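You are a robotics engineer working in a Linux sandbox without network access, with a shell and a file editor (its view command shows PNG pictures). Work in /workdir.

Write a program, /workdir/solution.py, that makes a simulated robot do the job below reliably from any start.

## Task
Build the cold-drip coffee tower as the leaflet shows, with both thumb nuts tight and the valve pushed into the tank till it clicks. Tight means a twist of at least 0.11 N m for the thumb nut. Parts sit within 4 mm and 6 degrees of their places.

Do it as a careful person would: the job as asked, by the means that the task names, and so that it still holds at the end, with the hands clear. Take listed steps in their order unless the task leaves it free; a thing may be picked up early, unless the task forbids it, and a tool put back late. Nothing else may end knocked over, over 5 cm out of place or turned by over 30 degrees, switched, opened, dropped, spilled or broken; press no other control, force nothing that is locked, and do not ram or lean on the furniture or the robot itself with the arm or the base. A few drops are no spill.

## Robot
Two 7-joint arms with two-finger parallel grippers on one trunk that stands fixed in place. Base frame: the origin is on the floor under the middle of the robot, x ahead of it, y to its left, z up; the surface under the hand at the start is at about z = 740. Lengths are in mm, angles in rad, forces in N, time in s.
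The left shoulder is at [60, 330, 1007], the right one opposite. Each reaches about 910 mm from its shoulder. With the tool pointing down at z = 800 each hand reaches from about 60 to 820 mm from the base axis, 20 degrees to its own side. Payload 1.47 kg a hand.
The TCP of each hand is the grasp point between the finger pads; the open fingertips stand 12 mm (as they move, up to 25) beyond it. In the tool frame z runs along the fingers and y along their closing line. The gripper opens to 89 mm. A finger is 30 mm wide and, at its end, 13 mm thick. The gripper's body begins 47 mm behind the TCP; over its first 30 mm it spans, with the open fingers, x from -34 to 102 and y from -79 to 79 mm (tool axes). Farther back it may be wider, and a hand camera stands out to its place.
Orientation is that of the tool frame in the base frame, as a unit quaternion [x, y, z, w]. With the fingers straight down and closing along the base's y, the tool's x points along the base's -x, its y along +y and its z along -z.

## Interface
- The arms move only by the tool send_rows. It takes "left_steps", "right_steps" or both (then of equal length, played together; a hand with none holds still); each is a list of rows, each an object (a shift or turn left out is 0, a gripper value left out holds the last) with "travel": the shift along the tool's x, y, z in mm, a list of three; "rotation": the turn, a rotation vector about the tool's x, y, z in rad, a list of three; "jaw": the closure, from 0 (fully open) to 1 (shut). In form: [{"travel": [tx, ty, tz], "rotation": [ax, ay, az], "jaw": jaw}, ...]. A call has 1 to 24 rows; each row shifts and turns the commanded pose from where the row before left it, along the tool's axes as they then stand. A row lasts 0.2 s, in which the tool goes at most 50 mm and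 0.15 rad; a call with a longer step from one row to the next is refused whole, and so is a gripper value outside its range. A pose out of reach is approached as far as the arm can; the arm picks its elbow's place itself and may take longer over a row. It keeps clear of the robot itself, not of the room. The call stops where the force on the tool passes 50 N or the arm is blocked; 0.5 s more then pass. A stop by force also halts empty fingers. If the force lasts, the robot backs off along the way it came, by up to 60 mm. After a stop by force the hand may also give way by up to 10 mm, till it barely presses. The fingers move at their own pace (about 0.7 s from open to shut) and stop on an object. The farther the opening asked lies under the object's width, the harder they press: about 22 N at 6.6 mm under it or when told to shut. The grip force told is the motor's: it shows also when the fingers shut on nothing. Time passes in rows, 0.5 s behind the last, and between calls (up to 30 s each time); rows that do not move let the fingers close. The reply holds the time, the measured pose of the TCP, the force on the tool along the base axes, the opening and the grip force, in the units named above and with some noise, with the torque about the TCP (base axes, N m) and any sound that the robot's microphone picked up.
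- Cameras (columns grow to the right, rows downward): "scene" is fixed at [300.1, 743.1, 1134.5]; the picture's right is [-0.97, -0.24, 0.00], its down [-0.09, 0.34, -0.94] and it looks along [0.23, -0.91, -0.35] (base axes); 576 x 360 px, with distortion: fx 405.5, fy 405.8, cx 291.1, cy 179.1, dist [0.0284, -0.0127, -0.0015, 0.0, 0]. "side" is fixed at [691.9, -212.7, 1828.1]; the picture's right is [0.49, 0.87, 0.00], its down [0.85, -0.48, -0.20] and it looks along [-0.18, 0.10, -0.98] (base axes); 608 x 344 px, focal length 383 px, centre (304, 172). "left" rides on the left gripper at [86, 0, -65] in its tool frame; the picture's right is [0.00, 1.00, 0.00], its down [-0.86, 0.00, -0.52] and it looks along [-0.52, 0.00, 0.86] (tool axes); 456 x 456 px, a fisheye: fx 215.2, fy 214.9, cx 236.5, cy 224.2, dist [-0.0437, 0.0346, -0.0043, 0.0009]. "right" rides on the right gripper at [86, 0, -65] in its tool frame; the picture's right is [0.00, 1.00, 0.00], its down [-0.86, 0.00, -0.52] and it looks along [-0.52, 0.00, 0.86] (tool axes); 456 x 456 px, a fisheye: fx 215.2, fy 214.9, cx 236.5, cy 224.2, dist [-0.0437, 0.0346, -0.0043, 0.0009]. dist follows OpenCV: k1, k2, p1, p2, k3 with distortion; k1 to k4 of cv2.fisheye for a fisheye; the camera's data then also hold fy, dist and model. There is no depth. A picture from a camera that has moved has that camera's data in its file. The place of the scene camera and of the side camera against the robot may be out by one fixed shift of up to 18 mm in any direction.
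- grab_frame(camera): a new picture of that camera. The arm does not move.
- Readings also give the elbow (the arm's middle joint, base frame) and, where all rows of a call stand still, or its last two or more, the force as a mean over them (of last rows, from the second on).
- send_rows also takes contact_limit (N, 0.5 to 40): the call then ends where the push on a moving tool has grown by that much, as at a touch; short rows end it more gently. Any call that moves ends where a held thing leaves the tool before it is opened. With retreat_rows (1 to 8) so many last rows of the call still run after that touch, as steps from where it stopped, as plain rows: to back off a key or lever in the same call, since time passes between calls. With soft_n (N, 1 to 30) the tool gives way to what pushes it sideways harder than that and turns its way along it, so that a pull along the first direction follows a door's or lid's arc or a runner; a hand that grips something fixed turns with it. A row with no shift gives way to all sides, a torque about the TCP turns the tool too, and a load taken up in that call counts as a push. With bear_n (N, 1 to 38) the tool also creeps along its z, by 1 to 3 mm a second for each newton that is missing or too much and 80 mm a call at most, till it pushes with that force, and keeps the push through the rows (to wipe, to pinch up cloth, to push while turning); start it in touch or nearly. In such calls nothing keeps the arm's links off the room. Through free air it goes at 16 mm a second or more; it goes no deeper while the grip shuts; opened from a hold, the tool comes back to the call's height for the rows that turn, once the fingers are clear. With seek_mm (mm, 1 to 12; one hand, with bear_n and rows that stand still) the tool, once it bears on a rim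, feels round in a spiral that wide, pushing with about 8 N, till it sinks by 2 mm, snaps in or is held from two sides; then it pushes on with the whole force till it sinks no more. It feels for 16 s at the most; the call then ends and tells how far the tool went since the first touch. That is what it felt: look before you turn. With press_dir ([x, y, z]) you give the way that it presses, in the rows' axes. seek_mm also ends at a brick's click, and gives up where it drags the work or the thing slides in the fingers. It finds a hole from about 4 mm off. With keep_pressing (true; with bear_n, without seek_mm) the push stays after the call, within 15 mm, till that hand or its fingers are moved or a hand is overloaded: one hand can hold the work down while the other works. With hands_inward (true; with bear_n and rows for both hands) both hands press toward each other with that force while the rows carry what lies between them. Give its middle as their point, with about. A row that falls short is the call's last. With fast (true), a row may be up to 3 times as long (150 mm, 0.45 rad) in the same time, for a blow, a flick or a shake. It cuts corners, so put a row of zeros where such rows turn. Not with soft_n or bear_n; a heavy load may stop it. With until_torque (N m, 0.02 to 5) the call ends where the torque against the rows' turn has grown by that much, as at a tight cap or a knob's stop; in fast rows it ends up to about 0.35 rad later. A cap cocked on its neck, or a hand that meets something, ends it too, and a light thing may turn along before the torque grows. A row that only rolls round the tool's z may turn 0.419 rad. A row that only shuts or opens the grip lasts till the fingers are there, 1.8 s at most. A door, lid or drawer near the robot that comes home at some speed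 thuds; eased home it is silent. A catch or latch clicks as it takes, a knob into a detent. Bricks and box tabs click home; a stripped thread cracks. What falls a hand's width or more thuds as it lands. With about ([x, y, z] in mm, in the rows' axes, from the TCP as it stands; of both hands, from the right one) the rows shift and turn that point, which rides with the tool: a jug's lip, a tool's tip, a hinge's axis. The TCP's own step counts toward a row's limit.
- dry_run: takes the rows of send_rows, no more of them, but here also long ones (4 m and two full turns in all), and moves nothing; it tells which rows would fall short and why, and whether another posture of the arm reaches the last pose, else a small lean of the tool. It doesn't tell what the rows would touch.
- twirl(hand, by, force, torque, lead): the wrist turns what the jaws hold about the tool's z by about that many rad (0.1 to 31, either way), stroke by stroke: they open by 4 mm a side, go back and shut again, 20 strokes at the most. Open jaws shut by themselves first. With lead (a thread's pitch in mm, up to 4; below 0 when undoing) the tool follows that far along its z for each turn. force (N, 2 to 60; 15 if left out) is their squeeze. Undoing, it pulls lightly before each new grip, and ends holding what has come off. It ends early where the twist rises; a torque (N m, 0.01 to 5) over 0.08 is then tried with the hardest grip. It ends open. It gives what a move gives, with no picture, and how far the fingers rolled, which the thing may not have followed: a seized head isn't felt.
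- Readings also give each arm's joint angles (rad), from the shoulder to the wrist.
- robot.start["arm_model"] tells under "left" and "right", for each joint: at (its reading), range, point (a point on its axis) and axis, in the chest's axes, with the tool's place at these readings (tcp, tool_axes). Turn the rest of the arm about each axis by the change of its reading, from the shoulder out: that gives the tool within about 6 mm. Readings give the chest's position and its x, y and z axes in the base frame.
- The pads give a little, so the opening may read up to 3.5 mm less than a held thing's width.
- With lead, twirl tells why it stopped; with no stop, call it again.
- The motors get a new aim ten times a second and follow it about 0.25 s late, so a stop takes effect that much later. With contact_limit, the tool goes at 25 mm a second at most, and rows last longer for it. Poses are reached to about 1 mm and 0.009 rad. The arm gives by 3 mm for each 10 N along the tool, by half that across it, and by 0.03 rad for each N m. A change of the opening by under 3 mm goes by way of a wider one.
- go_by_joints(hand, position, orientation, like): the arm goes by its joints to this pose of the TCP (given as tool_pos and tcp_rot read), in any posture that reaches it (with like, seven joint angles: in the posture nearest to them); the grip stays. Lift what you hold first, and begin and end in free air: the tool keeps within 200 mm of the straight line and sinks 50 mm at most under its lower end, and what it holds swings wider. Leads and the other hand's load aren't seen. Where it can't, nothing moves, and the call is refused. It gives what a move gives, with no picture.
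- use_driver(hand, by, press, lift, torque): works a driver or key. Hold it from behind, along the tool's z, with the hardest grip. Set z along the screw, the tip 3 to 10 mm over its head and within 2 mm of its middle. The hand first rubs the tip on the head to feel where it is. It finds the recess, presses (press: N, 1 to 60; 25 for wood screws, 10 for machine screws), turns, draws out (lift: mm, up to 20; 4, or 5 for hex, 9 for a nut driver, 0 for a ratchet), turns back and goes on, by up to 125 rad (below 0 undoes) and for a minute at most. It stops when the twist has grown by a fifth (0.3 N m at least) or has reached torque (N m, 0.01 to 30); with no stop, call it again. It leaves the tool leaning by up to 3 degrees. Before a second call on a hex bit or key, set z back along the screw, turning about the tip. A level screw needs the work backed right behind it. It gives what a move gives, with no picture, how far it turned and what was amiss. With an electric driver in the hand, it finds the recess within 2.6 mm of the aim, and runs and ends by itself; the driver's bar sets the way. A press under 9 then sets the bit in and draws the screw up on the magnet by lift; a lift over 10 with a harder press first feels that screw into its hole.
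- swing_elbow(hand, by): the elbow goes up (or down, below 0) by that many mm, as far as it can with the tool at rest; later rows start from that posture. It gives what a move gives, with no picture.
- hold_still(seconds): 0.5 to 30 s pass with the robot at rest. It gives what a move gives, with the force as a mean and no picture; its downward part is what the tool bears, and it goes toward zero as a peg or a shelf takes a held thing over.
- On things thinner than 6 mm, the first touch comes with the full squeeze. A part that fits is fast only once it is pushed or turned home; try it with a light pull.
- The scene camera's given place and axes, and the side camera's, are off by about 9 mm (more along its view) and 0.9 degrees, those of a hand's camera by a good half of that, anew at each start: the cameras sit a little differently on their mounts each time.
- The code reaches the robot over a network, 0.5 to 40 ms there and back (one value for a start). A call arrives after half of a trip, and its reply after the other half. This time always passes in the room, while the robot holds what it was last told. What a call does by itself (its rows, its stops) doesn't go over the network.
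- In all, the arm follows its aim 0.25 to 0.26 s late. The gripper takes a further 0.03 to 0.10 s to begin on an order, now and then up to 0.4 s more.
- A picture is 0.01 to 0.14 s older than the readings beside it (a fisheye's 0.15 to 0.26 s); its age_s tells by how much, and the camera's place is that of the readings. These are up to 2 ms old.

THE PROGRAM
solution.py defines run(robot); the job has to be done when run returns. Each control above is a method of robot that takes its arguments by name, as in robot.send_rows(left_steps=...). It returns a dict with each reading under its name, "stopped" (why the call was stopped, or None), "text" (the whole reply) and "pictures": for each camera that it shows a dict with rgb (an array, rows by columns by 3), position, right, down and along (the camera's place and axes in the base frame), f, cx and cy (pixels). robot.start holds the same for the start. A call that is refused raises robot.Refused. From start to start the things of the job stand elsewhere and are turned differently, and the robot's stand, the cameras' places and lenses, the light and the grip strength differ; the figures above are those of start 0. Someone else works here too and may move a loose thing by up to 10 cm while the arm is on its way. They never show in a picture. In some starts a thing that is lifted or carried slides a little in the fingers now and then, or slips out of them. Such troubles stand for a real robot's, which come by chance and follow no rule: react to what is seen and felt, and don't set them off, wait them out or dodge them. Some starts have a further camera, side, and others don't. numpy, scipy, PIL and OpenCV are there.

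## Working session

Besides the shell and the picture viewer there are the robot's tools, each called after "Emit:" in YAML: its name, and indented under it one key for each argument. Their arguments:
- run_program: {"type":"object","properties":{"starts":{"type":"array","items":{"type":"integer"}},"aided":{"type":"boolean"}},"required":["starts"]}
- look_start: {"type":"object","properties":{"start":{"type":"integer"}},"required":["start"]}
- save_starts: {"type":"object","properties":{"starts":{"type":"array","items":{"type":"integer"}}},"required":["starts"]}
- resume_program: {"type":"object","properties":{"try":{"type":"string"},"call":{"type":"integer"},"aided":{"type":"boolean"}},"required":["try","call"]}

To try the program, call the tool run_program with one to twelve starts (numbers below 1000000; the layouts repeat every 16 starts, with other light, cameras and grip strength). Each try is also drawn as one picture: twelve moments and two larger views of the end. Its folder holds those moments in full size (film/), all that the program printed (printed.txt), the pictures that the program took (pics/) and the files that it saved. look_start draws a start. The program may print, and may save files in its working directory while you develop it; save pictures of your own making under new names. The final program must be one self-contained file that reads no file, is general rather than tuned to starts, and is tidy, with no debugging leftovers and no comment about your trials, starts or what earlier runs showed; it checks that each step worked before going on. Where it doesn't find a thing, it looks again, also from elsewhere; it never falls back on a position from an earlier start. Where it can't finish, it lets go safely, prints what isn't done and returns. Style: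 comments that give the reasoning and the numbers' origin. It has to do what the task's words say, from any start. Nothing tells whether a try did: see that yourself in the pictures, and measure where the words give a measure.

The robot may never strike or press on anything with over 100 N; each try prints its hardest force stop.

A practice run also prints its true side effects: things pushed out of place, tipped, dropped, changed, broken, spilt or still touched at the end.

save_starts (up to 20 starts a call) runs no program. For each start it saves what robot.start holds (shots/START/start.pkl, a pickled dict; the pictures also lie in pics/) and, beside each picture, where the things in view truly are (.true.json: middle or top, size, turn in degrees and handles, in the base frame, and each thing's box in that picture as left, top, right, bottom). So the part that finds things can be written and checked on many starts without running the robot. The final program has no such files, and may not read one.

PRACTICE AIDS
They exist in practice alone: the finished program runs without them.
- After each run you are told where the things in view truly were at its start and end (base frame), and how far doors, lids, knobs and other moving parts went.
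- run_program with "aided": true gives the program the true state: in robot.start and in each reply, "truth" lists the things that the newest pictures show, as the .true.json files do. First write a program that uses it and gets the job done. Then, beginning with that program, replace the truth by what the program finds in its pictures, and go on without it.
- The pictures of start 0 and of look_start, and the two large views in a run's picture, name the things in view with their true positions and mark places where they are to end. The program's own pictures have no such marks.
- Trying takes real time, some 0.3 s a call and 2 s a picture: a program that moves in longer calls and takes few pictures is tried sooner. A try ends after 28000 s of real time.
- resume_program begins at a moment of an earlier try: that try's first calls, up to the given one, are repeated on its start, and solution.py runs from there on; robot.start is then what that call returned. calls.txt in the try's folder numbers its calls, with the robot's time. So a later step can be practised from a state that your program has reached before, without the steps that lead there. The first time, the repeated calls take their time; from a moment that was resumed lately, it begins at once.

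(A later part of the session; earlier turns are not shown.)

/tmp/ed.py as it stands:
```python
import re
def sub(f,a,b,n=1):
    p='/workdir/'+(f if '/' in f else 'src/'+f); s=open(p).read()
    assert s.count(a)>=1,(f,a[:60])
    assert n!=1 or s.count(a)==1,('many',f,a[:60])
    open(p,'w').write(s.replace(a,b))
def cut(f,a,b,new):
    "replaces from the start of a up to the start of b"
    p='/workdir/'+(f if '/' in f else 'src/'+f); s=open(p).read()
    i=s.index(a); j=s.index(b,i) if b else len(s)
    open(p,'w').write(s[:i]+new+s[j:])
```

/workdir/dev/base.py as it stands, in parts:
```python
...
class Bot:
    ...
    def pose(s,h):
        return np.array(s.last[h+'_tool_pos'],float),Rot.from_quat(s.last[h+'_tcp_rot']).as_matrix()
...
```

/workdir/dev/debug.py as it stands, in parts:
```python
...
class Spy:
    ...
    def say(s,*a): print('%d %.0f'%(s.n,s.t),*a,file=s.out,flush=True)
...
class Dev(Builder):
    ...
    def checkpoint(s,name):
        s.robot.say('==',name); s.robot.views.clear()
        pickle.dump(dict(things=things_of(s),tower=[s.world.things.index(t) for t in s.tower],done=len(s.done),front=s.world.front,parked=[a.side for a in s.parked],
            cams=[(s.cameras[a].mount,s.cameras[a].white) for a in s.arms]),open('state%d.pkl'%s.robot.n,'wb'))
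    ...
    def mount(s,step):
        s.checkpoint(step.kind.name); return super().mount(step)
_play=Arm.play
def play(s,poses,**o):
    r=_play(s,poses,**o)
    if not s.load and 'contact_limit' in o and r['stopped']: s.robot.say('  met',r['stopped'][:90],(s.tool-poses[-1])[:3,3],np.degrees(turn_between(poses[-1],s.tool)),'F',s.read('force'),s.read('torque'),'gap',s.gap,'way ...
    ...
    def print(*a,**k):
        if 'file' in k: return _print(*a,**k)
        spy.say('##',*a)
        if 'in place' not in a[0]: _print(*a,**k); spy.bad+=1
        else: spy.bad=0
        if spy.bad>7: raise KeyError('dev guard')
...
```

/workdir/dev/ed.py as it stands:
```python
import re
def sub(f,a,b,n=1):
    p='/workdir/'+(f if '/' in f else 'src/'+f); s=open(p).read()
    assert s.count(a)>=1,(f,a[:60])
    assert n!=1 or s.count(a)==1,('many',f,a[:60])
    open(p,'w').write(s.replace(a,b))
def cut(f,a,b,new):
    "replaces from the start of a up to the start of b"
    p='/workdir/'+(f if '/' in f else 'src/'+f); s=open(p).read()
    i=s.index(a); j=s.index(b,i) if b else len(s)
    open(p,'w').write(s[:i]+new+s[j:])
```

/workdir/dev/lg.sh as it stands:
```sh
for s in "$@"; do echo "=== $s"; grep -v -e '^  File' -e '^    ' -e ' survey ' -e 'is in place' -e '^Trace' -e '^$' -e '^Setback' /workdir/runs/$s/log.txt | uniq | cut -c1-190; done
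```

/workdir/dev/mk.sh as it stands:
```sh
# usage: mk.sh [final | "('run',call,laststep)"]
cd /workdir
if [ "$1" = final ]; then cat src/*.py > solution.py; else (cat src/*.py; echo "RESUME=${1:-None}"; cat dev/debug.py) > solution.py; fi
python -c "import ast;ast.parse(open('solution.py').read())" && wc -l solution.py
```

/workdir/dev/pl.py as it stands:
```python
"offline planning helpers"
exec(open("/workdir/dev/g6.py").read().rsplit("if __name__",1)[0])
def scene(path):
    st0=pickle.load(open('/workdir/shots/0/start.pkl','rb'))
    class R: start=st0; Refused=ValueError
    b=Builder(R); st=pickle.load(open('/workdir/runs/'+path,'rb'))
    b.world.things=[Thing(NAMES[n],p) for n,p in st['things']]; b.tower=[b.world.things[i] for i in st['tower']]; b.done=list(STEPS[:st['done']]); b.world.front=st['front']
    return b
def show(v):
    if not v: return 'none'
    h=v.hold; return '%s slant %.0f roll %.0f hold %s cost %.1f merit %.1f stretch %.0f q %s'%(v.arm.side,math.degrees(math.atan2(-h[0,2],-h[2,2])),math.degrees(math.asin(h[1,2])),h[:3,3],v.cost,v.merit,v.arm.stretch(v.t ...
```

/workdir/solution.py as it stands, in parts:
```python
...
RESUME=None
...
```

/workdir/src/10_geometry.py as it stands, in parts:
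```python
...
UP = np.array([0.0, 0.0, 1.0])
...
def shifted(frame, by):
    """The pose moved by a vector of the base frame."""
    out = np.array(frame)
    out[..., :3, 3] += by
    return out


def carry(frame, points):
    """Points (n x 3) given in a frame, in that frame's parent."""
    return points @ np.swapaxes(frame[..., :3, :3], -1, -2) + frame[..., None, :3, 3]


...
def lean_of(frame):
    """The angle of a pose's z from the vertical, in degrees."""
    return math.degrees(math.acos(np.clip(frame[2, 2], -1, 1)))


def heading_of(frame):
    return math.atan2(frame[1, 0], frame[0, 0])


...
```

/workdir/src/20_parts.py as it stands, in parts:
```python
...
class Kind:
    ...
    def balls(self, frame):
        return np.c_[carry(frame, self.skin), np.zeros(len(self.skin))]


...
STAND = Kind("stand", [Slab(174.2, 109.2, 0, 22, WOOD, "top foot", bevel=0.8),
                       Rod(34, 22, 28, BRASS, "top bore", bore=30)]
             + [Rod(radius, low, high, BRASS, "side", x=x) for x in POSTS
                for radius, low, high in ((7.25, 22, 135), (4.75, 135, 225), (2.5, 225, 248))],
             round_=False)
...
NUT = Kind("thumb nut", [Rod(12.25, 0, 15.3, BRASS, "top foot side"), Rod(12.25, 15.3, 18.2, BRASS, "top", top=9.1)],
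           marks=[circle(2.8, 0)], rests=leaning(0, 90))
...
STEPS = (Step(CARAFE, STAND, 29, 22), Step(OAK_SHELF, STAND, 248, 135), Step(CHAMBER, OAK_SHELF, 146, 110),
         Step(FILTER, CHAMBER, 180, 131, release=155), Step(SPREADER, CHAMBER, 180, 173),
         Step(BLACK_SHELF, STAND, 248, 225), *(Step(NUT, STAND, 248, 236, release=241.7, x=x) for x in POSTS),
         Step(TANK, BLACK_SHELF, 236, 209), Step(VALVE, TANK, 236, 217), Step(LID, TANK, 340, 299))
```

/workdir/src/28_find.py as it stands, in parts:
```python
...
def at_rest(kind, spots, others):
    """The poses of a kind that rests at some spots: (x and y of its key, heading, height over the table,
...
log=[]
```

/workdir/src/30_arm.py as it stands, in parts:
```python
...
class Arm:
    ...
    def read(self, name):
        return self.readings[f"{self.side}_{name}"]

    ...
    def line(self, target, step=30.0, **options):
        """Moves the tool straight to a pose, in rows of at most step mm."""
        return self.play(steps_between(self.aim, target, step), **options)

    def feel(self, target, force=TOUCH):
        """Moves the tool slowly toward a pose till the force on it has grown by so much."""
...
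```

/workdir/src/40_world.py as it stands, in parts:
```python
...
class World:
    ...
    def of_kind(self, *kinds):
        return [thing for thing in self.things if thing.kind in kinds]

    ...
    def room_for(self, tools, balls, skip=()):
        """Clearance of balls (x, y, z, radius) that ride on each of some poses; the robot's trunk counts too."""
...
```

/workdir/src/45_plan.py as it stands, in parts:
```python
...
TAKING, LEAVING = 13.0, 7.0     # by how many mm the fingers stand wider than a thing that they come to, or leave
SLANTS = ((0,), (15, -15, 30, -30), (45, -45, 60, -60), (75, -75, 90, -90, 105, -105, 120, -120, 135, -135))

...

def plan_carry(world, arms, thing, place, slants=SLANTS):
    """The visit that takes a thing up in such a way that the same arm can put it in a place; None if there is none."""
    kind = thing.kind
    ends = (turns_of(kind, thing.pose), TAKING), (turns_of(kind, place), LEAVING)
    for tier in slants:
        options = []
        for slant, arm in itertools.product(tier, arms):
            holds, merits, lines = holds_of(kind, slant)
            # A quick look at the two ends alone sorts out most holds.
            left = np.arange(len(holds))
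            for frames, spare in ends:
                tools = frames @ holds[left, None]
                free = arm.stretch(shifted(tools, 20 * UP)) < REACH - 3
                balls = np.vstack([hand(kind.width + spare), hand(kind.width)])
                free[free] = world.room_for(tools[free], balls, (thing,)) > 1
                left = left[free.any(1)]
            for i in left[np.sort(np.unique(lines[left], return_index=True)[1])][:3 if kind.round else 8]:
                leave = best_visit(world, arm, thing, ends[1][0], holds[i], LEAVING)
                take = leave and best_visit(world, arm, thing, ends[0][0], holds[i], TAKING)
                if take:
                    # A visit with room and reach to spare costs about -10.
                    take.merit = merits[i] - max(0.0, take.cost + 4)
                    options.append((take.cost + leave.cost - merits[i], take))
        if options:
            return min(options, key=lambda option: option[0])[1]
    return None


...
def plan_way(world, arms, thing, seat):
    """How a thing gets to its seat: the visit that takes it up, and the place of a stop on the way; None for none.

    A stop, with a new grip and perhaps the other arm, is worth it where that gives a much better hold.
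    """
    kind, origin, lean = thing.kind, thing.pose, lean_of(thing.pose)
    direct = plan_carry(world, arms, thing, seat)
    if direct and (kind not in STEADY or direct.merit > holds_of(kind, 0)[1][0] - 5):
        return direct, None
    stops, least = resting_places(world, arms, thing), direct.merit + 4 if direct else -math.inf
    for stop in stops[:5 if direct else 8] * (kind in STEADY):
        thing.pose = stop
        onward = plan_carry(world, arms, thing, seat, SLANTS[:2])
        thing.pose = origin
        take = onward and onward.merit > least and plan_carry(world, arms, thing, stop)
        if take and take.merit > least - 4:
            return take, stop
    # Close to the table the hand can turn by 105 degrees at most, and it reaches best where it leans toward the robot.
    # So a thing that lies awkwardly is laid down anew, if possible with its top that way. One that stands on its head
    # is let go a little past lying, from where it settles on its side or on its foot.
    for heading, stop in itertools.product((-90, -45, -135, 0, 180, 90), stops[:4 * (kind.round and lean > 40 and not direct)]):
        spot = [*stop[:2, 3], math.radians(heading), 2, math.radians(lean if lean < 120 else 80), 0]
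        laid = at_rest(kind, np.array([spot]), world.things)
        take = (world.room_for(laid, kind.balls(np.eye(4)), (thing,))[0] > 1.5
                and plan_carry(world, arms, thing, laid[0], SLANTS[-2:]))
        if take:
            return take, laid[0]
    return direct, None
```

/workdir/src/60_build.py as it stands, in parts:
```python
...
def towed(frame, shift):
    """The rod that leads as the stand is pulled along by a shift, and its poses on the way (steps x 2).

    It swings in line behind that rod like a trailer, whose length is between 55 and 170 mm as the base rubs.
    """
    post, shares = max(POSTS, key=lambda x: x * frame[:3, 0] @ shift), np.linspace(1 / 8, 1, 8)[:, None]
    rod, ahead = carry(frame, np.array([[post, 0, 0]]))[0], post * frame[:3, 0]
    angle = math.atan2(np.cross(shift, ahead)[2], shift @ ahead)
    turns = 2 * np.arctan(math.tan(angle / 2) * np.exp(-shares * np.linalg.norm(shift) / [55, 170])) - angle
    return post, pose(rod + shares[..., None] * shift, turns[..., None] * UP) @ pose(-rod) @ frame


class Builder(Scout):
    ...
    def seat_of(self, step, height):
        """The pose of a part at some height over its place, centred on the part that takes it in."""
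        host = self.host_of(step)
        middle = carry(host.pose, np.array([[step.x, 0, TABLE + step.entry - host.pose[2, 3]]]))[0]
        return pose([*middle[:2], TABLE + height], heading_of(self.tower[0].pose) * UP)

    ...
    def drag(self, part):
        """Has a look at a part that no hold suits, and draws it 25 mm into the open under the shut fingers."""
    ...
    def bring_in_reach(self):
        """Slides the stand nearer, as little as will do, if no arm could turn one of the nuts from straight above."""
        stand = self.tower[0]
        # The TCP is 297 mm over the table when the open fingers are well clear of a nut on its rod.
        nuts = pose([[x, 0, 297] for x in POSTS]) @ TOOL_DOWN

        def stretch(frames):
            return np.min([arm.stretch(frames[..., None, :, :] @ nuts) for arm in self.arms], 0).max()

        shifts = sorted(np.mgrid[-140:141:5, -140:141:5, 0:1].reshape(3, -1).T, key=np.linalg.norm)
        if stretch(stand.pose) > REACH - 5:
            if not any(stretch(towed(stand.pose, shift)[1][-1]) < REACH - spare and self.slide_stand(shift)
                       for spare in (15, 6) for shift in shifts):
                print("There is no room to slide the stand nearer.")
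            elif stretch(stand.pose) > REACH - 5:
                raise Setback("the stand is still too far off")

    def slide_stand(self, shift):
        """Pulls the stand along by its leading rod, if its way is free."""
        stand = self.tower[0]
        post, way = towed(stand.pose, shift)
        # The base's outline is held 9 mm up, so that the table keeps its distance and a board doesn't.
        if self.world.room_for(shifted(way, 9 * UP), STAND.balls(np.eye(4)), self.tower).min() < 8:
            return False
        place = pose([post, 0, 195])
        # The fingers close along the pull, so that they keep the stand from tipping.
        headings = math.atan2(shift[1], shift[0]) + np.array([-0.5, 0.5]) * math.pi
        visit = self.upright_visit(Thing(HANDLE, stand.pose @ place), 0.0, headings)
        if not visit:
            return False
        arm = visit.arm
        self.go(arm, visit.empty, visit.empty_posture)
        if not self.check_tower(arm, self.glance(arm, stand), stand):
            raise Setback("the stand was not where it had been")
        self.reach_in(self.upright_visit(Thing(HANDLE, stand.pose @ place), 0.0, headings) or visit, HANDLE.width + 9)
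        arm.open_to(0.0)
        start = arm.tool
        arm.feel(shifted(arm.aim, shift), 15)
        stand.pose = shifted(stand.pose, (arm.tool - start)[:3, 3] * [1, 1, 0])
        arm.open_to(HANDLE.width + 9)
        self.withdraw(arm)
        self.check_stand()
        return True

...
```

```bash
cd /workdir; bash dev/lg.sh 026_start20 | head -24; bash dev/lg.sh 026_start52 | head -16;  bash dev/lg.sh 023_start20 | head -24; bash dev/lg.sh 026_start29 | tail -75
```

```text
=== 026_start20
24 45     adopt
80 149     adopt
95 195     adopt
103 207   tower True 4  c 0.47 err [ 1.1 -0.2  0. ] tilt 0/0 yaw -0.0 | host err [ 1.1 -0.2  0. ] tilt 0/0 yaw -0.0
103 207 == reach
112 220   tower True 3  c 0.41 err [ 0.8 -0.5  0. ] tilt 0/0 yaw -0.1 | host err [ 0.8 -0.5  0. ] tilt 0/0 yaw -0.1
139 265   tower False 6  c 0.52 err [0.9 0.1 0. ] tilt 0/0 yaw 0.5 | host err [0.9 0.1 0. ] tilt 0/0 yaw 0.5
139 265 ## Setback: the stand is still too far off.
150 292     adopt
161 304   tower True 6  c 0.53 err [ 0.9 -0.1  0. ] tilt 0/0 yaw 0.6 | host err [ 0.9 -0.1  0. ] tilt 0/0 yaw 0.6
161 304 == reach
161 304 ## There is no room to slide the stand nearer.
161 304 == carafe
170 324   confirm True 3 [(0.44, 0)] err [ 0.3 -0.7  0.5] tilt 0/0
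170 324   grasp right slant -0 roll 0 hold [ 5.   0.  60.6] cost -7.3 [-0.   0.7 -0.1  1.4  0.   1.1 -1.1]
175 334   held gap 56.0
185 350   grip change [0. 0. 0.] [0. 0. 0.] c 0.31 err [ 0.3 -0.4  0.2] tilt 0/1 | prior err [ 0.3 -0.4  0.2] tilt 0/1
185 350   tower True 3  c 0.34 err [ 0.9 -0.2  0. ] tilt 0/0 yaw 0.6 | host err [ 0.9 -0.2  0. ] tilt 0/0 yaw 0.6
188 362   let go: off plan [ 0.2 -0.7 -0.3] pokes [21.7]
199 378   tower True 3  c 0.43 err [ 0.8 -0.2  0. ] tilt 0/0 yaw 0.6 | host err [ 0.8 -0.2  0. ] tilt 0/0 yaw 0.6
199 378   seat [0.47 0.35] err [0.4 0.  0.7] tilt 0/0 z 22.2 cpu 67
199 378 == reach
199 378 == oak shelf
=== 026_start52
25 42     adopt
81 144     adopt
93 185     adopt
104 201   tower True 4  c 0.46 err [0.4 0.4 0. ] tilt 0/0 yaw -0.3 | host err [0.4 0.4 0. ] tilt 0/0 yaw -0.3
104 201 == reach
113 214   tower True 3  c 0.40 err [ 0.3 -0.1  0. ] tilt 0/0 yaw -0.3 | host err [ 0.3 -0.1  0. ] tilt 0/0 yaw -0.3
140 258   tower False 6  c 0.51 err [-0.1  0.7  0. ] tilt 0/0 yaw -0.1 | host err [-0.1  0.7  0. ] tilt 0/0 yaw -0.1
140 258 ## Setback: the stand is still too far off.
150 281     astray right [ 0.1   0.78  0.82  0.81 -0.55  1.71  0.69] [ 0.46  0.68 -0.01  0.81  0.01  1.65  0.48] 1.9
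154 287     adopt
162 296   tower True 6  c 0.52 err [0.  0.7 0. ] tilt 0/0 yaw -0.1 | host err [0.  0.7 0. ] tilt 0/0 yaw -0.1
162 296 == reach
162 296 ## There is no room to slide the stand nearer.
162 296 == carafe
171 316   confirm True 3 [(0.42, 0)] err [-0.   0.4  0.5] tilt 0/0
=== 023_start20
24 40     adopt
80 151     adopt
95 208     adopt
103 220   tower True 4  c 0.48 err [ 1.2 -0.1  0. ] tilt 0/0 yaw 0.1 | host err [ 1.2 -0.1  0. ] tilt 0/0 yaw 0.1
103 220 == reach
112 233   tower True 3  c 0.49 err [ 1.1 -0.3  0. ] tilt 0/0 yaw -0.2 | host err [ 1.1 -0.3  0. ] tilt 0/0 yaw -0.2
139 280   tower False 6  c 0.44 err [ 1.1  1.2 -2. ] tilt 0/2 yaw 0.7 | host err [ 1.1  1.2 -2. ] tilt 0/2 yaw 0.7
139 280 ## Setback: the stand is still too far off.
141 286 == reach
150 300   tower True 3  c 0.38 err [ 1.3  1.9 -2. ] tilt 0/2 yaw 0.4 | host err [ 1.3  1.9 -2. ] tilt 0/2 yaw 0.4
167 342     astray right [-0.7   0.56  1.37  1.48 -0.55  1.54  0.83] [ 0.3   0.22 -0.01  1.5   0.    1.42  0.47] 1.4
171 348     adopt
179 357   tower False 6  c 0.53 err [0.3 0.2 0. ] tilt 0/0 yaw -0.2 | host err [0.3 0.2 0. ] tilt 0/0 yaw -0.2
179 357 == carafe
188 376   confirm True 3 [(0.44, 0)] err [ 0.4 -0.6  0.5] tilt 0/0
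188 376   grasp right slant -0 roll 0 hold [ 5.   0.  60.6] cost -7.3 [ 0.1  0.7 -0.3  1.4  0.2  1.1 -1.2]
193 386   held gap 54.7
202 400   grip change [ 4.3 -0.1  6.5] [ 0.1 -0.6  0. ] c 0.00 err [ 0.7  3.7 16.1] tilt 1/0 | prior err [-0.3 -0.5 22.6] tilt 0/0
202 400   tower True 3  c 0.35 err [ 0.4 -0.3  0. ] tilt 0/0 yaw -0.1 | host err [ 0.4 -0.3  0. ] tilt 0/0 yaw -0.1
533 722 ## Setback: the carafe stops 18 mm above its place.
533 722   set down [536.9  60.  748. ]
536 729   grip change [-3.8  0.1  8.6] [-0.   0.3 -0. ] c 0.00 err [ 0.  -0.1  9.6] tilt 0/0 | prior err [ 0.9  3.6 18.2] tilt 0/0
538 732   let go: off plan [1.3 0.4 9.6] pokes [38.5, 40.8, 38.4, 43.3, 43.3, 46.6, 42.8, 46.7, 37.8, 41.2, 38.0, 41.0, 38.2, 40.5, 37.9, 41.5, 38.2, 40.7, 38.5, 42.2, 38.2, 41.3, 40.8, 44.1
542 796   let go: off plan [ 0.6 -0.1  0.1] pokes [20.2]
555 820   confirm True 3 [(0.42, 0)] err [ 0.1 -0.2  0.5] tilt 0/0 yaw -0.3
555 820   grasp right slant -0 roll 0 hold [ 8.   0.  15.7] cost -7.1 [ 0.4  1.   0.4  1.1 -0.3  1.1 -1.7]
560 828   held gap 58.0
570 843   grip change [0.1 0.4 4. ] [-0.  -3.5  0.1] c 0.59 err [ 0.  -0.9  0.2] tilt 3/3 yaw -0.1 | prior err [-0.4 -0.7  4.2] tilt 0/3 yaw -0.0
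570 843   tower True 3  c 0.32 err [0.7 1.  0. ] tilt 0/0 yaw -0.3 | host err [0.7 1.  0. ] tilt 0/0 yaw -0.3
573 857   let go: off plan [-0.5 -0.1  0.2] pokes [225.2]
584 871   tower True 3  c 0.36 err [0.7 1.1 0. ] tilt 0/0 yaw 0.2 | host err [0.7 1.1 0. ] tilt 0/0 yaw 0.2
584 871   seat [0.4  0.08] err [ 0.7 -0.8  1. ] tilt 0/0 yaw -0.3 z 225.5 cpu 106
584 871 == thumb nut
593 895   confirm False 3 [] err [-51.9 -18.6   0.1] tilt 0/0
593 895   stray thumb nut err [-51.9 -18.6   0.1] tilt 0/0
593 895 ## Looking for the thumb nut again.
593 895   found again thumb nut [525. 260. 749.] err [ 0.6 -0.6  0.1] tilt 0/0
604 924   confirm True 3 [(0.4, 0), (0.24, 180)] err [0.3 1.2 0.1] tilt 0/0
604 924   grasp left slant -0 roll 0 hold [-0.   0.  26.4] cost -10.8 [-0.   0.2  0.   2.3 -0.   0.6 -2.3]
609 932   held gap 24.9
609 932   set down [571.5   0.  748. ]
612 937   grip change [0. 0. 0.] [0. 0. 0.] c 0.19 err [ 1.5 -0.1  0.6] tilt 0/0 | prior err [ 1.5 -0.1  0.6] tilt 0/0
614 940   let go: off plan [-0.4 -0.1  0.1] pokes [8.1]
627 965   confirm True 3 [(0.46, 0), (0.22, 180)] err [ 0.6 -0.2  0.1] tilt 0/0
627 965   grasp right slant -0 roll 0 hold [-0.   0.  26.4] cost -7.0 [ 0.   0.6  0.6  1.8 -0.4  0.9 -1.1]
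632 974   held gap 24.5
641 986   grip change [0. 0. 0.] [0. 0. 0.] c 0.31 err [-0.8  0.3 -0.7] tilt 0/0 | prior err [-0.8  0.3 -0.7] tilt 0/0
641 986   tower True 3  c 0.42 err [0.5 0.8 0. ] tilt 0/0 yaw 0.1 | host err [0.5 0.8 0. ] tilt 0/0 yaw 0.1
645 992   felt grip [0. 0. 0.] [247.7]
648 996   let go: off plan [-0.  -0.4 -0.1] pokes [241.6]
659 1009   tower True 3  c 0.47 err [ 0.5 -0.1  0. ] tilt 0/0 yaw 0.2 | host err [ 0.5 -0.1  0. ] tilt 0/0 yaw 0.2
659 1009   seat [0.32 0.52 0.31] err [ 0.1 -0.3  0.2] tilt 1/0 z 242.1 cpu 124
659 1009 == tighten
663 1066     twirl fingers rolled: 14.992
665 1125     twirl fingers rolled: 14.992
667 1171     twirl fingers rolled: 7.802
667 1171     twirl stopped: the twist at the wrist rose to the torque asked for
677 1182   tower True 3  c 0.51 err [ 0.6 -0.2  0. ] tilt 0/0 yaw 0.4 | host err [ 0.6 -0.2  0. ] tilt 0/0 yaw 0.4
677 1182   seat [0.5  0.41 0.22] err [-0.4 -0.5 -0.1] tilt 1/0 z 235.8 cpu 125
677 1182   nut err [-0.4 -0.5 -0.1] tilt 1/0 z 235.8
677 1182 == thumb nut
687 1220   confirm True 3 [(0.47, 32), (0.27, 90), (0.27, 146), (0.2, 89)] err [0.7 0.8 1.5] tilt 32/32
687 1220   grasp left slant 30 roll 0 hold [ 2.5  0.  27.1] cost -10.4 [ 0.   0.5  0.2  1.9 -0.1  0.5  0.6]
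692 1229 ## Setback: the thumb nut has left the fingers.
693 1230     send_rows stopped in row 1 (left hand): the held thing left the tool; the commanded pose is now the measured one
694 1231 ## Looking for the thumb nut again.
712 1256   found again thumb nut [702. 313. 752.] err [ 0.9  0.5 -0.5] tilt 89/90
721 1276     astray right [-0.37  0.62  0.98  1.16 -0.5   1.59  0.74] [ 0.24  0.44 -0.01  1.18  0.    1.51  0.48] 1.7
725 1282     adopt
733 1291   tower True 6  c 0.51 err [ 0.7  0.4 -0. ] tilt 0/0 yaw 0.2 | host err [ 0.7  0.4 -0. ] tilt 0/0 yaw 0.2
733 1291 == thumb nut
743 1332   confirm True 3 [(0.27, 0), (0.4, 89), (0.19, 180), (0.28, 92)] err [0.6 0.  0.9] tilt 89/90
752 1368   confirm True 3 [(0.32, 0), (0.33, 92), (0.21, 180), (0.23, 90)] err [0.6 0.7 0.6] tilt 91/90
752 1368   grasp left slant 75 roll 0 hold [19.1  0.  16.9] cost -0.8 [-0.2  0.9  0.4  1.2 -0.5  1.3  0.2]
755 1374   met stopped in row 8 (left hand): the force on the tool changed by as much as was asked; the c [ 0.  -0.5  1.8] [ 0.1 -0.1  0.1] F [-0.3, 0.8, 0.2] [-0.01, 0.02, 0.03] gap 37.3 wa
757 1376   held gap 24.8
759 1384     send_rows heard: thud
759 1384     send_rows stopped in row 10 (left hand): the held thing left the tool; the commanded pose is now the measured one
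759 1384     astray left [ 0.64  0.3  -0.13  2.16 -0.45 -0.68  0.32] [ 0.95  0.52 -0.03  1.94  0.21 -0.63 -0.12] 155.2
759 1384 ## Setback: the thumb nut has left the fingers.
761 1386 ## Looking for the thumb nut again.
780 1419   found again thumb nut [657. -99. 749.] err [ 0.3 -0.1  0.1] tilt 180/180
800 1444   tower True 6  c 0.52 err [ 0.7  0.4 -0. ] tilt 0/0 yaw 0.3 | host err [ 0.7  0.4 -0. ] tilt 0/0 yaw 0.3
800 1444 == thumb nut
800 1444 ## Looking for the thumb nut again.
818 1498   found again thumb nut [657. -99. 749.] err [ 0.2 -0.3  0.1] tilt 180/180
818 1498 ## Setback: no arm could take the thumb nut from where it seemed to lie to its place.
838 1523   tower True 6  c 0.49 err [ 0.6  0.4 -0. ] tilt 0/0 yaw 0.3 | host err [ 0.6  0.4 -0. ] tilt 0/0 yaw 0.3
838 1523 == thumb nut
838 1523 ## Looking for the thumb nut again.
851 1569     astray right [ 0.64  0.85 -0.77  1.02  0.56  1.46  1.03] [ 0.26  0.72 -0.04  1.06  0.02  1.36  1.26] 0.8
854 1575     astray right [ 1.01  0.67 -1.08  1.22  0.58  1.57  2.46] [ 0.39  0.45 -0.07  1.24  0.03  1.46  2.75] 0.9
856 1576   found again thumb nut [657. -99. 749.] err [0.2 0.  0.1] tilt 180/180
856 1576 ## Setback: no arm could take the thumb nut from where it seemed to lie to its place.
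856 1576 Traceback (most recent call last):
<run_path>.Setback: no arm could take the thumb nut from where it seemed to lie to its place
During handling of the above exception, another exception occurred:
KeyError: 'dev guard'
```

```bash
cd /workdir; export OMP_NUM_THREADS=1 OPENBLAS_NUM_THREADS=1; sed -n 113,122p runs/026_start20/calls.txt | cut -c1-330; cat > /tmp/t3.py <<'EOF'
exec(open("/workdir/dev/pl.py").read())
import re
for run in ['026_start20','026_start52','026_start37','026_start39','023_start20','023_start21','023_start23']:
    if not os.path.exists('/workdir/runs/'+run): continue
    fs=[l.split()[0] for l in open('/workdir/runs/'+run+'/log.txt') if '== reach' in l or '== carafe' in l]
    print(run)
    for f in dict.fromkeys(fs):
        b=scene('%s/state%s.pkl'%(run,f)); w=b.world; st=b.tower[0]
        print('  ',f,st.pose[:3,3],'%.1f'%math.degrees(heading_of(st.pose)),carry(st.pose,np.array([[-66,0,0],[66,0,0.]]))[:,:2].ravel(),'room',w.room_for(shifted(st.pose,9*UP)[None],STAND.balls(np.eye(4)),b.tower))
        class X(Exception): pass
        def go(*a): raise X
        b.go=go; old=b.slide_stand
        def ss(shift):
            try: return old(shift)
            except X: print('      shift',shift,'pred',[round(math.degrees(heading_of(p))) for p in towed(st.pose,shift)[1][-1]]); raise
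        b.slide_stand=ss
        try: b.bring_in_reach()
        except X: pass
EOF
timeout 500 python /tmp/t3.py
```

```text
113 223.1 s send_rows
114 224.2 s send_rows
115 228.3 s send_rows
116 229.3 s send_rows
117 233.2 s send_rows
118 234.2 s send_rows
119 235.9 s send_rows
120 237.3 s send_rows
121 240.8 s send_rows
122 244.6 s send_rows
026_start20
   103 [637.12 -65.18 740.  ] -4.0 [571.29 -60.56 702.96 -69.8 ] room [9.]
      shift [-65   0   0] pred [-1, -3]
   161 [576.94 -53.06 740.  ] 7.6 [511.51 -61.76 642.36 -44.36] room [4.83]
   199 [576.78 -53.22 740.  ] 7.6 [511.36 -61.92 642.2  -44.51] room [4.98]
026_start52
   104 [636.41 -64.64 740.  ] -4.3 [570.6  -59.73 702.23 -69.55] room [9.]
      shift [-65   0   0] pred [-1, -3]
   162 [578.05 -50.28 740.  ] 7.9 [512.66 -59.3  643.43 -41.26] room [1.83]
There is no room to slide the stand nearer.
   199 [578.54 -50.34 740.  ] 7.9 [513.16 -59.36 643.92 -41.33] room [1.88]
There is no room to slide the stand nearer.
026_start37
   105 [597.11  13.26 740.  ] -22.5 [536.15  38.57 658.06 -12.05] room [9.]
      shift [-55   5   0] pred [-12, -18]
   141 [552.49  47.46 740.  ] 2.5 [486.56  44.6  618.43  50.32] room [9.]
   191 [551.51  48.73 740.  ] 2.6 [485.58  45.77 617.45  51.7 ] room [9.]
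026_start39
   101 [ 702.08 -114.24  740.  ] -8.5 [ 636.8  -104.53  767.36 -123.96] room [9.]
      shift [-110  -25    0] pred [10, 2]
   138 [ 602.13 -126.05  740.  ] 5.2 [ 536.4  -132.07  667.85 -120.02] room [9.]
   175 [ 602.31 -125.93  740.  ] 5.3 [ 536.59 -132.03  668.02 -119.83] room [9.]
023_start20
   103 [637.18 -65.09 740.  ] -3.9 [571.33 -60.58 703.02 -69.61] room [9.]
      shift [-65   0   0] pred [-1, -3]
   141 [584.05 -60.82 740.  ] 21.7 [522.74 -85.24 645.36 -36.39] room [1.]
There is no room to slide the stand nearer.
   179 [ 511.32 -147.84  740.  ] 39.8 [ 460.64 -190.11  562.   -105.56] room [9.]
   541 [ 511.37 -148.33  740.  ] 39.9 [ 460.77 -190.69  561.98 -105.96] room [8.88]
   580 [ 510.04 -146.55  740.  ] 39.8 [ 459.37 -188.84  560.71 -104.26] room [9.]
023_start21
   105 [597.2   13.51 740.  ] -22.5 [536.21  38.74 658.18 -11.72] room [9.]
      shift [-55   5   0] pred [-12, -18]
   142 [563.96  24.09 740.  ] -4.2 [498.14  28.97 629.78  19.21] room [9.]
      shift [-15   0   0] pred [-3, -4]
   178 [557.82  22.35 740.  ] -6.5 [492.24  29.86 623.39  14.85] room [9.]
   219 [556.04  23.74 740.  ] -6.5 [490.46  31.16 621.62  16.31] room [9.]
```

View /workdir/runs/026_start20/film.png

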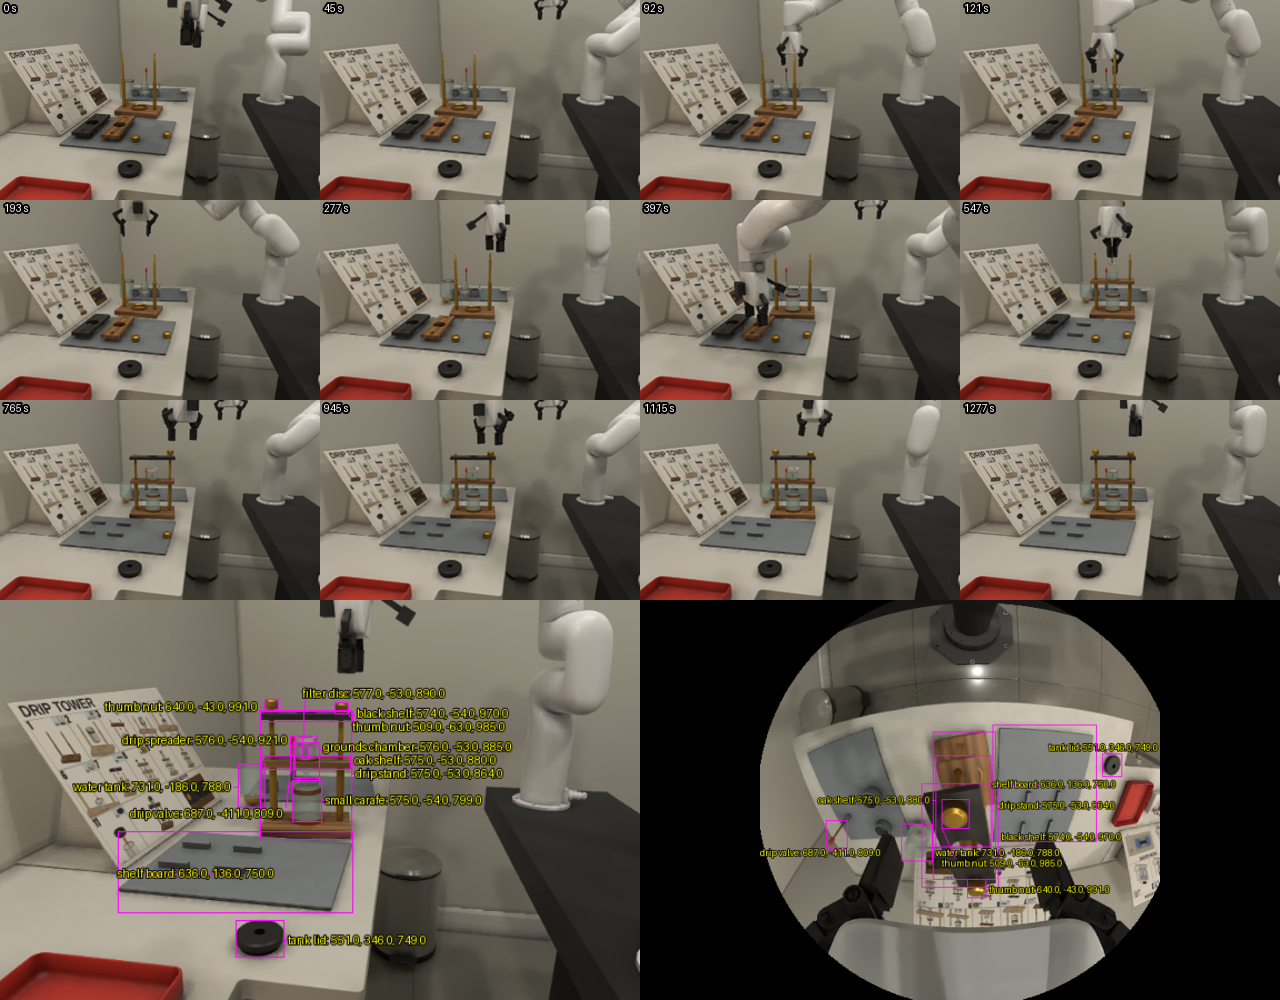

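```bash
cd /workdir; export OMP_NUM_THREADS=1 OPENBLAS_NUM_THREADS=1; cat > /tmp/e.py <<'EOF'
exec(open('/workdir/dev/ed.py').read())
sub('45_plan.py','''SLANTS = ((0,), (15, -15, 30, -30), (45, -45, 60, -60), (75, -75, 90, -90, 105, -105, 120, -120, 135, -135))''',
'''SLANTS = ((0,), (15, -15, 30, -30), (45, -45, 60, -60), (75, -75, 90, -90, 105, -105, 120, -120, 135, -135),
          (150, -150, 165, -165, 180))''')
cut('45_plan.py','    # Close to the table the hand can turn by 105',None,'''    if direct or not kind.round or lean < 40:
        return direct, None
    # A thing that lies awkwardly is laid down anew, best with its top toward the robot. Close to the table the hand
    # can turn by 105 degrees at most; so one that stands on its head is let go a little past lying, from where it
    # settles on its side or on its foot. Failing that, it is only moved into the open.
    ways = [(heading, lean if lean < 120 else 80) for heading in (-90, 90, 0, 180)] + [(0, lean)] * (lean >= 120)
    for (heading, lean), stop in itertools.product(ways, stops[:3]):
        laid = at_rest(kind, np.array([[*stop[:2, 3], math.radians(heading), 2, math.radians(lean), 0]]), world.things)
        take = (world.room_for(laid, kind.balls(np.eye(4)), (thing,))[0] > 1.5
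                and plan_carry(world, arms, thing, laid[0], SLANTS[2:]))
        if take:
            return take, laid[0]
    return None, None
''')
sub('45_plan.py','def plan_carry(world, arms, thing, place, slants=SLANTS):','def plan_carry(world, arms, thing, place, slants=SLANTS[:4]):')
sub('60_build.py','''    It swings in line behind that rod like a trailer, whose length is between 55 and 170 mm as the base rubs.''',
'''    It swings in line behind that rod like a trailer, whose length is 120 mm or far more, as its end rubs on the table.''')
sub('60_build.py','/ [55, 170])) - angle','/ [120, 1000])) - angle')
sub('60_build.py','''                       for spare in (15, 6) for shift in shifts):''','''                       for spare in (20, 12, 6) for shift in shifts):''')
cut('60_build.py','''        # The base's outline is held 9 mm up''','''        place = pose([post, 0, 195])''','''        # The base's outline is held 12 mm up, so that the table keeps its distance and a board doesn't.
        now, rooms = (self.world.room_for(shifted(frames, 12 * UP), STAND.balls(np.eye(4)), self.tower)
                      for frames in (stand.pose, way))
        if rooms.min() < min(now - 0.5, 11):
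            return False
''')
sub('60_build.py','''        start = arm.tool
        arm.feel(shifted(arm.aim, shift), 15)
        stand.pose = shifted(stand.pose, (arm.tool - start)[:3, 3] * [1, 1, 0])
''','''        # Pulled flat from that high up, it would ride on its front edge and veer; so that edge is lifted a little.
        start = arm.aim
        arm.line(shifted(start, 6 * UP), 2)
        arm.feel(shifted(start, shift + 6 * UP), 10)
        arm.line(shifted(arm.aim, -6 * UP), 2)
        stand.pose = shifted(stand.pose, (arm.tool - start)[:3, 3] * [1, 1, 0])
''')
EOF
python /tmp/e.py; bash dev/mk.sh "('026_start20',103,1)"; cat > /tmp/t4.py <<'EOF'
exec(open("/workdir/dev/pl.py").read())
b=scene('026_start29/state800.pkl'); w=b.world; step=STEPS[7]; part=[t for t in w.of_kind(NUT) if t not in b.tower][0]; seat=b.seat_of(step,step.release)
for i in range(4):
    t0=time.time(); v,stop=plan_way(w,b.arms,part,seat); print(show(v),stop is not None and (stop[:3,3],lean_of(stop)),time.time()-t0,flush=True)
    if stop is None: break
    part.pose=stop if lean_of(stop)>120 or lean_of(stop)<5 else at_rest(NUT,np.array([[*stop[:2,3],math.atan2(stop[0,2],-stop[1,2]),0,math.pi/2,0]]),w.things)[0]
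EOF
timeout 400 python /tmp/t4.py; timeout 100 python /tmp/t3.py | head -24
```

```text
2266 solution.py
left slant 150 roll 0 hold [ 17.45   0.   -11.06] cost 2.0 merit -11.5 stretch 620 q [0.45 1.05 0.03 0.99 0.57 1.05 1.53] (array([563.94,   0.  , 761.65]), 80.0) 102.09155821800232
left slant 75 roll 0 hold [19.05  0.   16.94] cost -6.7 merit 11.0 stretch 591 q [0.52 0.86 0.   1.24 0.14 1.28 0.47] False 46.31874084472656
026_start20
   103 [637.12 -65.18 740.  ] -4.0 [571.29 -60.56 702.96 -69.8 ] room [9.]
      shift [-70   0   0] pred [-2, -4]
   161 [576.94 -53.06 740.  ] 7.6 [511.51 -61.76 642.36 -44.36] room [4.83]
   199 [576.78 -53.22 740.  ] 7.6 [511.36 -61.92 642.2  -44.51] room [4.98]
026_start52
   104 [636.41 -64.64 740.  ] -4.3 [570.6  -59.73 702.23 -69.55] room [9.]
      shift [-70   0   0] pred [-2, -4]
   162 [578.05 -50.28 740.  ] 7.9 [512.66 -59.3  643.43 -41.26] room [1.83]
      shift [-20  -5   0] pred [9, 8]
   199 [578.54 -50.34 740.  ] 7.9 [513.16 -59.36 643.92 -41.33] room [1.88]
      shift [-20 -10   0] pred [11, 8]
026_start37
   105 [597.11  13.26 740.  ] -22.5 [536.15  38.57 658.06 -12.05] room [9.]
      shift [-60   5   0] pred [-16, -22]
   141 [552.49  47.46 740.  ] 2.5 [486.56  44.6  618.43  50.32] room [9.]
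   191 [551.51  48.73 740.  ] 2.6 [485.58  45.77 617.45  51.7 ] room [9.]
026_start39
   101 [ 702.08 -114.24  740.  ] -8.5 [ 636.8  -104.53  767.36 -123.96] room [9.]
      shift [-115  -10    0] pred [0, -7]
   138 [ 602.13 -126.05  740.  ] 5.2 [ 536.4  -132.07  667.85 -120.02] room [9.]
   175 [ 602.31 -125.93  740.  ] 5.3 [ 536.59 -132.03  668.02 -119.83] room [9.]
023_start20
   103 [637.18 -65.09 740.  ] -3.9 [571.33 -60.58 703.02 -69.61] room [9.]
```

Emit:
resume_program:
  try: "026_start20"
  call: 103
  aided: true

```text
start 20: the program ran to its end; ended at 398 s after 110 calls; force stops 0; side effects: none; picture: runs/027_start20/film.png
truly, at the start (base frame, mm): drip stand middle [636.0, -65.0, 864.0], turned -4.0 degrees; small carafe middle [768.0, -344.0, 785.0], turned 74.0 degrees; oak shelf middle [651.0, 136.0, 765.0], turned -90.0 degrees; grounds chamber middle [668.0, -295.0, 783.0], turned 83.0 degrees; filter disc middle [620.0, -446.0, 767.0], turned -79.0 degrees; drip spreader middle [476.0, -391.0, 756.0], turned -27.0 degrees; black shelf middle [746.0, 135.0, 765.0], turned -90.0 degrees; water tank middle [731.0, -186.0, 788.0], turned -69.0 degrees; tank lid middle [551.0, 346.0, 749.0], turned 73.0 degrees; thumb nut middle [489.0, 156.0, 757.0], turned -47.0 degrees; thumb nut middle [578.0, 198.0, 757.0], turned 51.0 degrees; drip valve middle [687.0, -411.0, 809.0], turned -83.0 degrees; shelf board middle [636.0, 136.0, 750.0], turned -90.0 degrees; glassware board middle [620.0, -358.0, 762.0], turned -83.0 degrees
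truly, at the end (base frame, mm): drip stand middle [563.0, -65.0, 864.0], turned -4.0 degrees; small carafe middle [563.0, -66.0, 799.0], turned 179.0 degrees; oak shelf middle [651.0, 136.0, 765.0], turned -90.0 degrees; grounds chamber middle [668.0, -295.0, 783.0], turned 83.0 degrees; filter disc middle [620.0, -446.0, 767.0], turned -79.0 degrees; drip spreader middle [476.0, -391.0, 756.0], turned -27.0 degrees; black shelf middle [746.0, 135.0, 765.0], turned -90.0 degrees; water tank middle [744.0, -169.0, 769.0], turned -35.0 degrees; tank lid middle [551.0, 346.0, 749.0], turned 73.0 degrees; thumb nut middle [489.0, 156.0, 757.0], turned -47.0 degrees; thumb nut middle [578.0, 198.0, 757.0], turned 51.0 degrees; drip valve middle [687.0, -411.0, 809.0], turned -83.0 degrees
Looking for the water tank again.
Not done: oak shelf, grounds chamber, filter disc, drip spreader, black shelf, thumb nut, thumb nut, water tank, drip valve, tank lid.
sim 398 real 270 cpu 24
```

```bash
cd /workdir; cat runs/027_start20/log.txt | cut -c1-200; cat runs/027_start20/calls.txt | sed -n 100,150p | tr '\n' ';'; ls runs/027_start20 runs/027_start20/film
```

```text
106 0 == reach
115 221   tower True 3  c 0.41 err [ 0.8 -0.4  0. ] tilt 0/0 yaw -0.2 | host err [ 0.8 -0.4  0. ] tilt 0/0 yaw -0.2
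144 269   tower True 6  c 0.52 err [0.7 0.3 0. ] tilt 0/0 yaw 0.4 | host err [0.7 0.3 0. ] tilt 0/0 yaw 0.4
144 269 == carafe
153 284   confirm True 3 [(0.44, 0)] err [ 0.4 -0.5  0.5] tilt 0/0
153 284   stray water tank err [-12.3 -16.7  19.7] tilt 0/90
153 284 ## Looking for the water tank again.
155 296     adopt
170 317     astray right [ 0.69  0.82 -0.81  1.24  0.58  1.31  2.48] [ 0.25  0.67 -0.09  1.27  0.06  1.21  2.74] 1.1
172 318   found again water tank [ 744. -169.  769.] err [ 0.5 -0.1  0.1] tilt 90/90
181 334   confirm True 3 [(0.39, 0)] err [-0.  -0.5  0.5] tilt 0/0
181 334   grasp right slant -0 roll 0 hold [ 5.   0.  60.6] cost -7.1 [ 0.4  1.  -0.6  1.   0.6  1.3  1.7]
186 346   held gap 55.2
196 362   grip change [0. 0. 0.] [0. 0. 0.] c 0.32 err [ 0.5  0.2 -0.1] tilt 0/0 | prior err [ 0.5  0.2 -0.1] tilt 0/0
196 362   tower True 3  c 0.36 err [ 0.5 -0.1  0. ] tilt 0/0 yaw 0.5 | host err [ 0.5 -0.1  0. ] tilt 0/0 yaw 0.5
199 377   let go: off plan [ 0.4 -0.5 -0.1] pokes [21.9]
210 392   tower True 3  c 0.45 err [0.3 0.1 0. ] tilt 0/0 yaw 0.5 | host err [0.3 0.1 0. ] tilt 0/0 yaw 0.5
210 392   seat [0.48 0.35] err [ 0.6 -0.2 -0.4] tilt 0/0 z 21.1 cpu 24
213 398 ## Not done: oak shelf, grounds chamber, filter disc, drip spreader, black shelf, thumb nut, thumb nut, water tank, drip valve, tank lid.
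100 200.9 s grab_frame;101 205.4 s send_rows;102 206.4 s hold_still;103 206.4 s grab_frame;104 207.5 s hold_still;105 207.6 s grab_frame;106 207.6 s grab_frame;107 211.3 s send_rows;108 212.3 s hold_still;109 212.4 s grab_frame;110 214.8 s send_rows;111 215.9 s hold_still;112 215.9 s grab_frame;113 219.5 s send_rows;114 220.6 s hold_still;115 220.6 s grab_frame;116 223.4 s send_rows;117 224.7 s send_rows;118 228.9 s send_rows;119 229.8 s send_rows;120 230.9 s send_rows;121 235.2 s send_rows;122 236.4 s send_rows;123 237.7 s send_rows;124 239.5 s send_rows;125 240.8 s send_rows;126 244.6 s send_rows;127 248.3 s send_rows;128 249.3 s hold_still;129 249.4 s grab_frame;130 252.3 s send_rows;131 253.3 s hold_still;132 253.4 s grab_frame;133 256.2 s send_rows;134 257.3 s hold_still;135 257.3 s grab_frame;136 260.2 s send_rows;137 261.2 s hold_still;138 261.3 s grab_frame;139 264.1 s send_rows;140 265.2 s hold_still;141 265.2 s grab_frame;142 268.2 s send_rows;143 269.3 s hold_still;144 269.3 s grab_frame;145 275.8 s send_rows;146 276.9 s hold_still;147 276.9 s grab_frame;148 279.3 s send_rows;149 280.4 s hold_still;150 280.4 s grab_frame;runs/027_start20:
calls.txt
d001_tower.pkl
d002_tower.pkl
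d003_confirm.pkl
d004_again.pkl
d005_confirm.pkl
d006_grip.pkl
d007_tower.pkl
d008_tower.pkl
film
film.png
log.txt
pics
printed.txt
solution.py
state106.pkl
state144.pkl

runs/027_start20/film:
00_0s.png
01_20s.png
02_45s.png
03_67s.png
04_97s.png
05_120s.png
06_152s.png
07_205s.png
08_248s.png
09_296s.png
10_353s.png
11_398s.png
```

View /workdir/runs/027_start20/film.png

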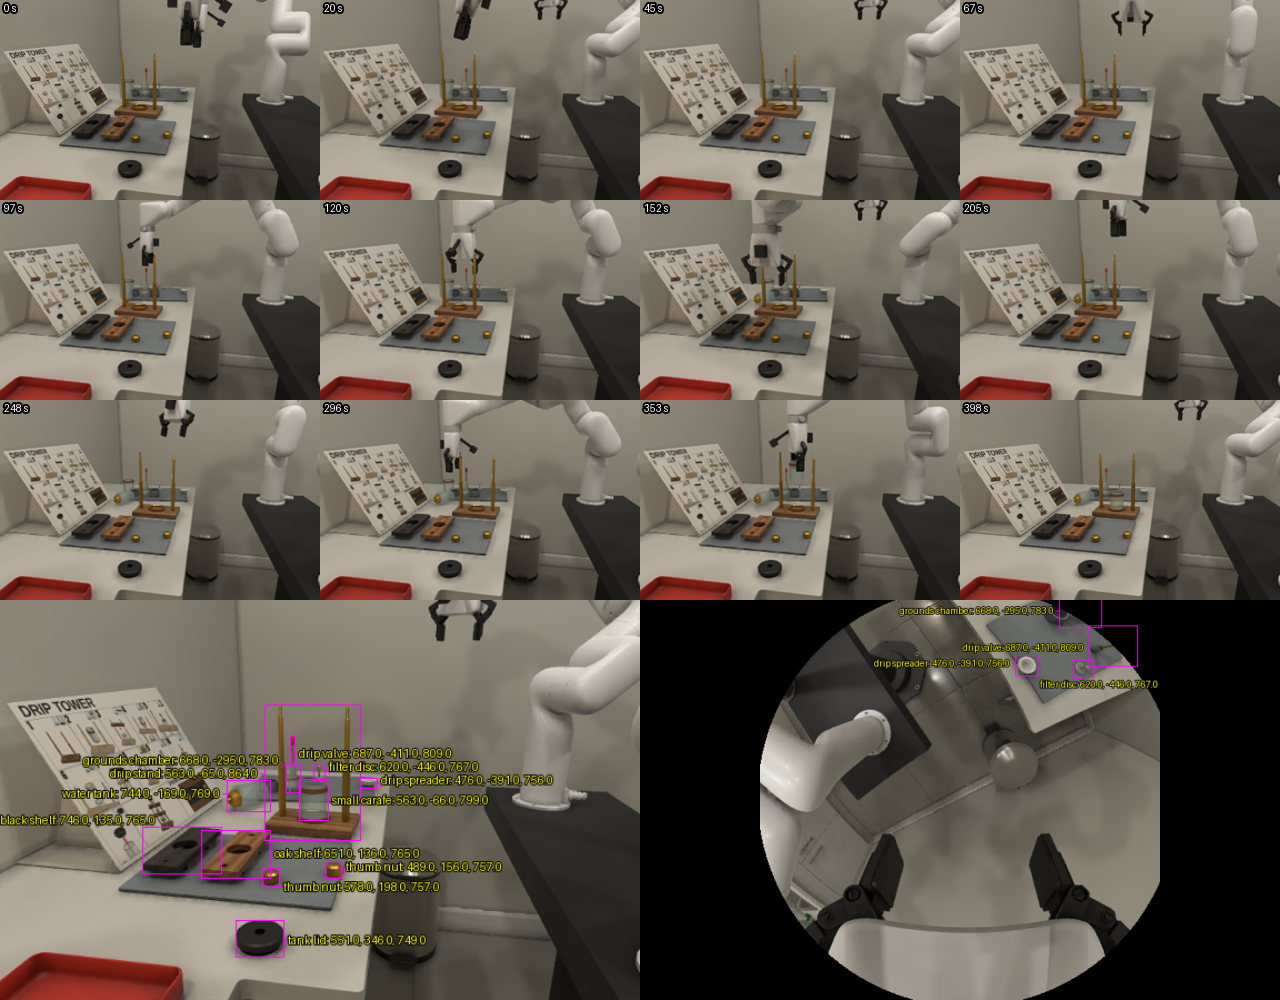

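```bash
cd /workdir; cat > /tmp/e.py <<'EOF'
exec(open('/workdir/dev/ed.py').read())
sub('dev/debug.py','''        s.checkpoint(step.kind.name); return super().mount(step)''','''        s.checkpoint(step.kind.name)
        if RESUME and len(RESUME)>3 and step.kind.name in RESUME[3] and not getattr(s,'forced',None)==step:
            s.forced=step; p=[t for t in s.world.of_kind(step.kind) if t not in s.tower][0]; a=p.middle; s.drag(p); s.robot.say('dragged',a,p.middle)
        return super().mount(step)''')
EOF
python /tmp/e.py; bash dev/mk.sh "('026_start29',800,11,['tank lid'])"
```

```text
2269 solution.py
```

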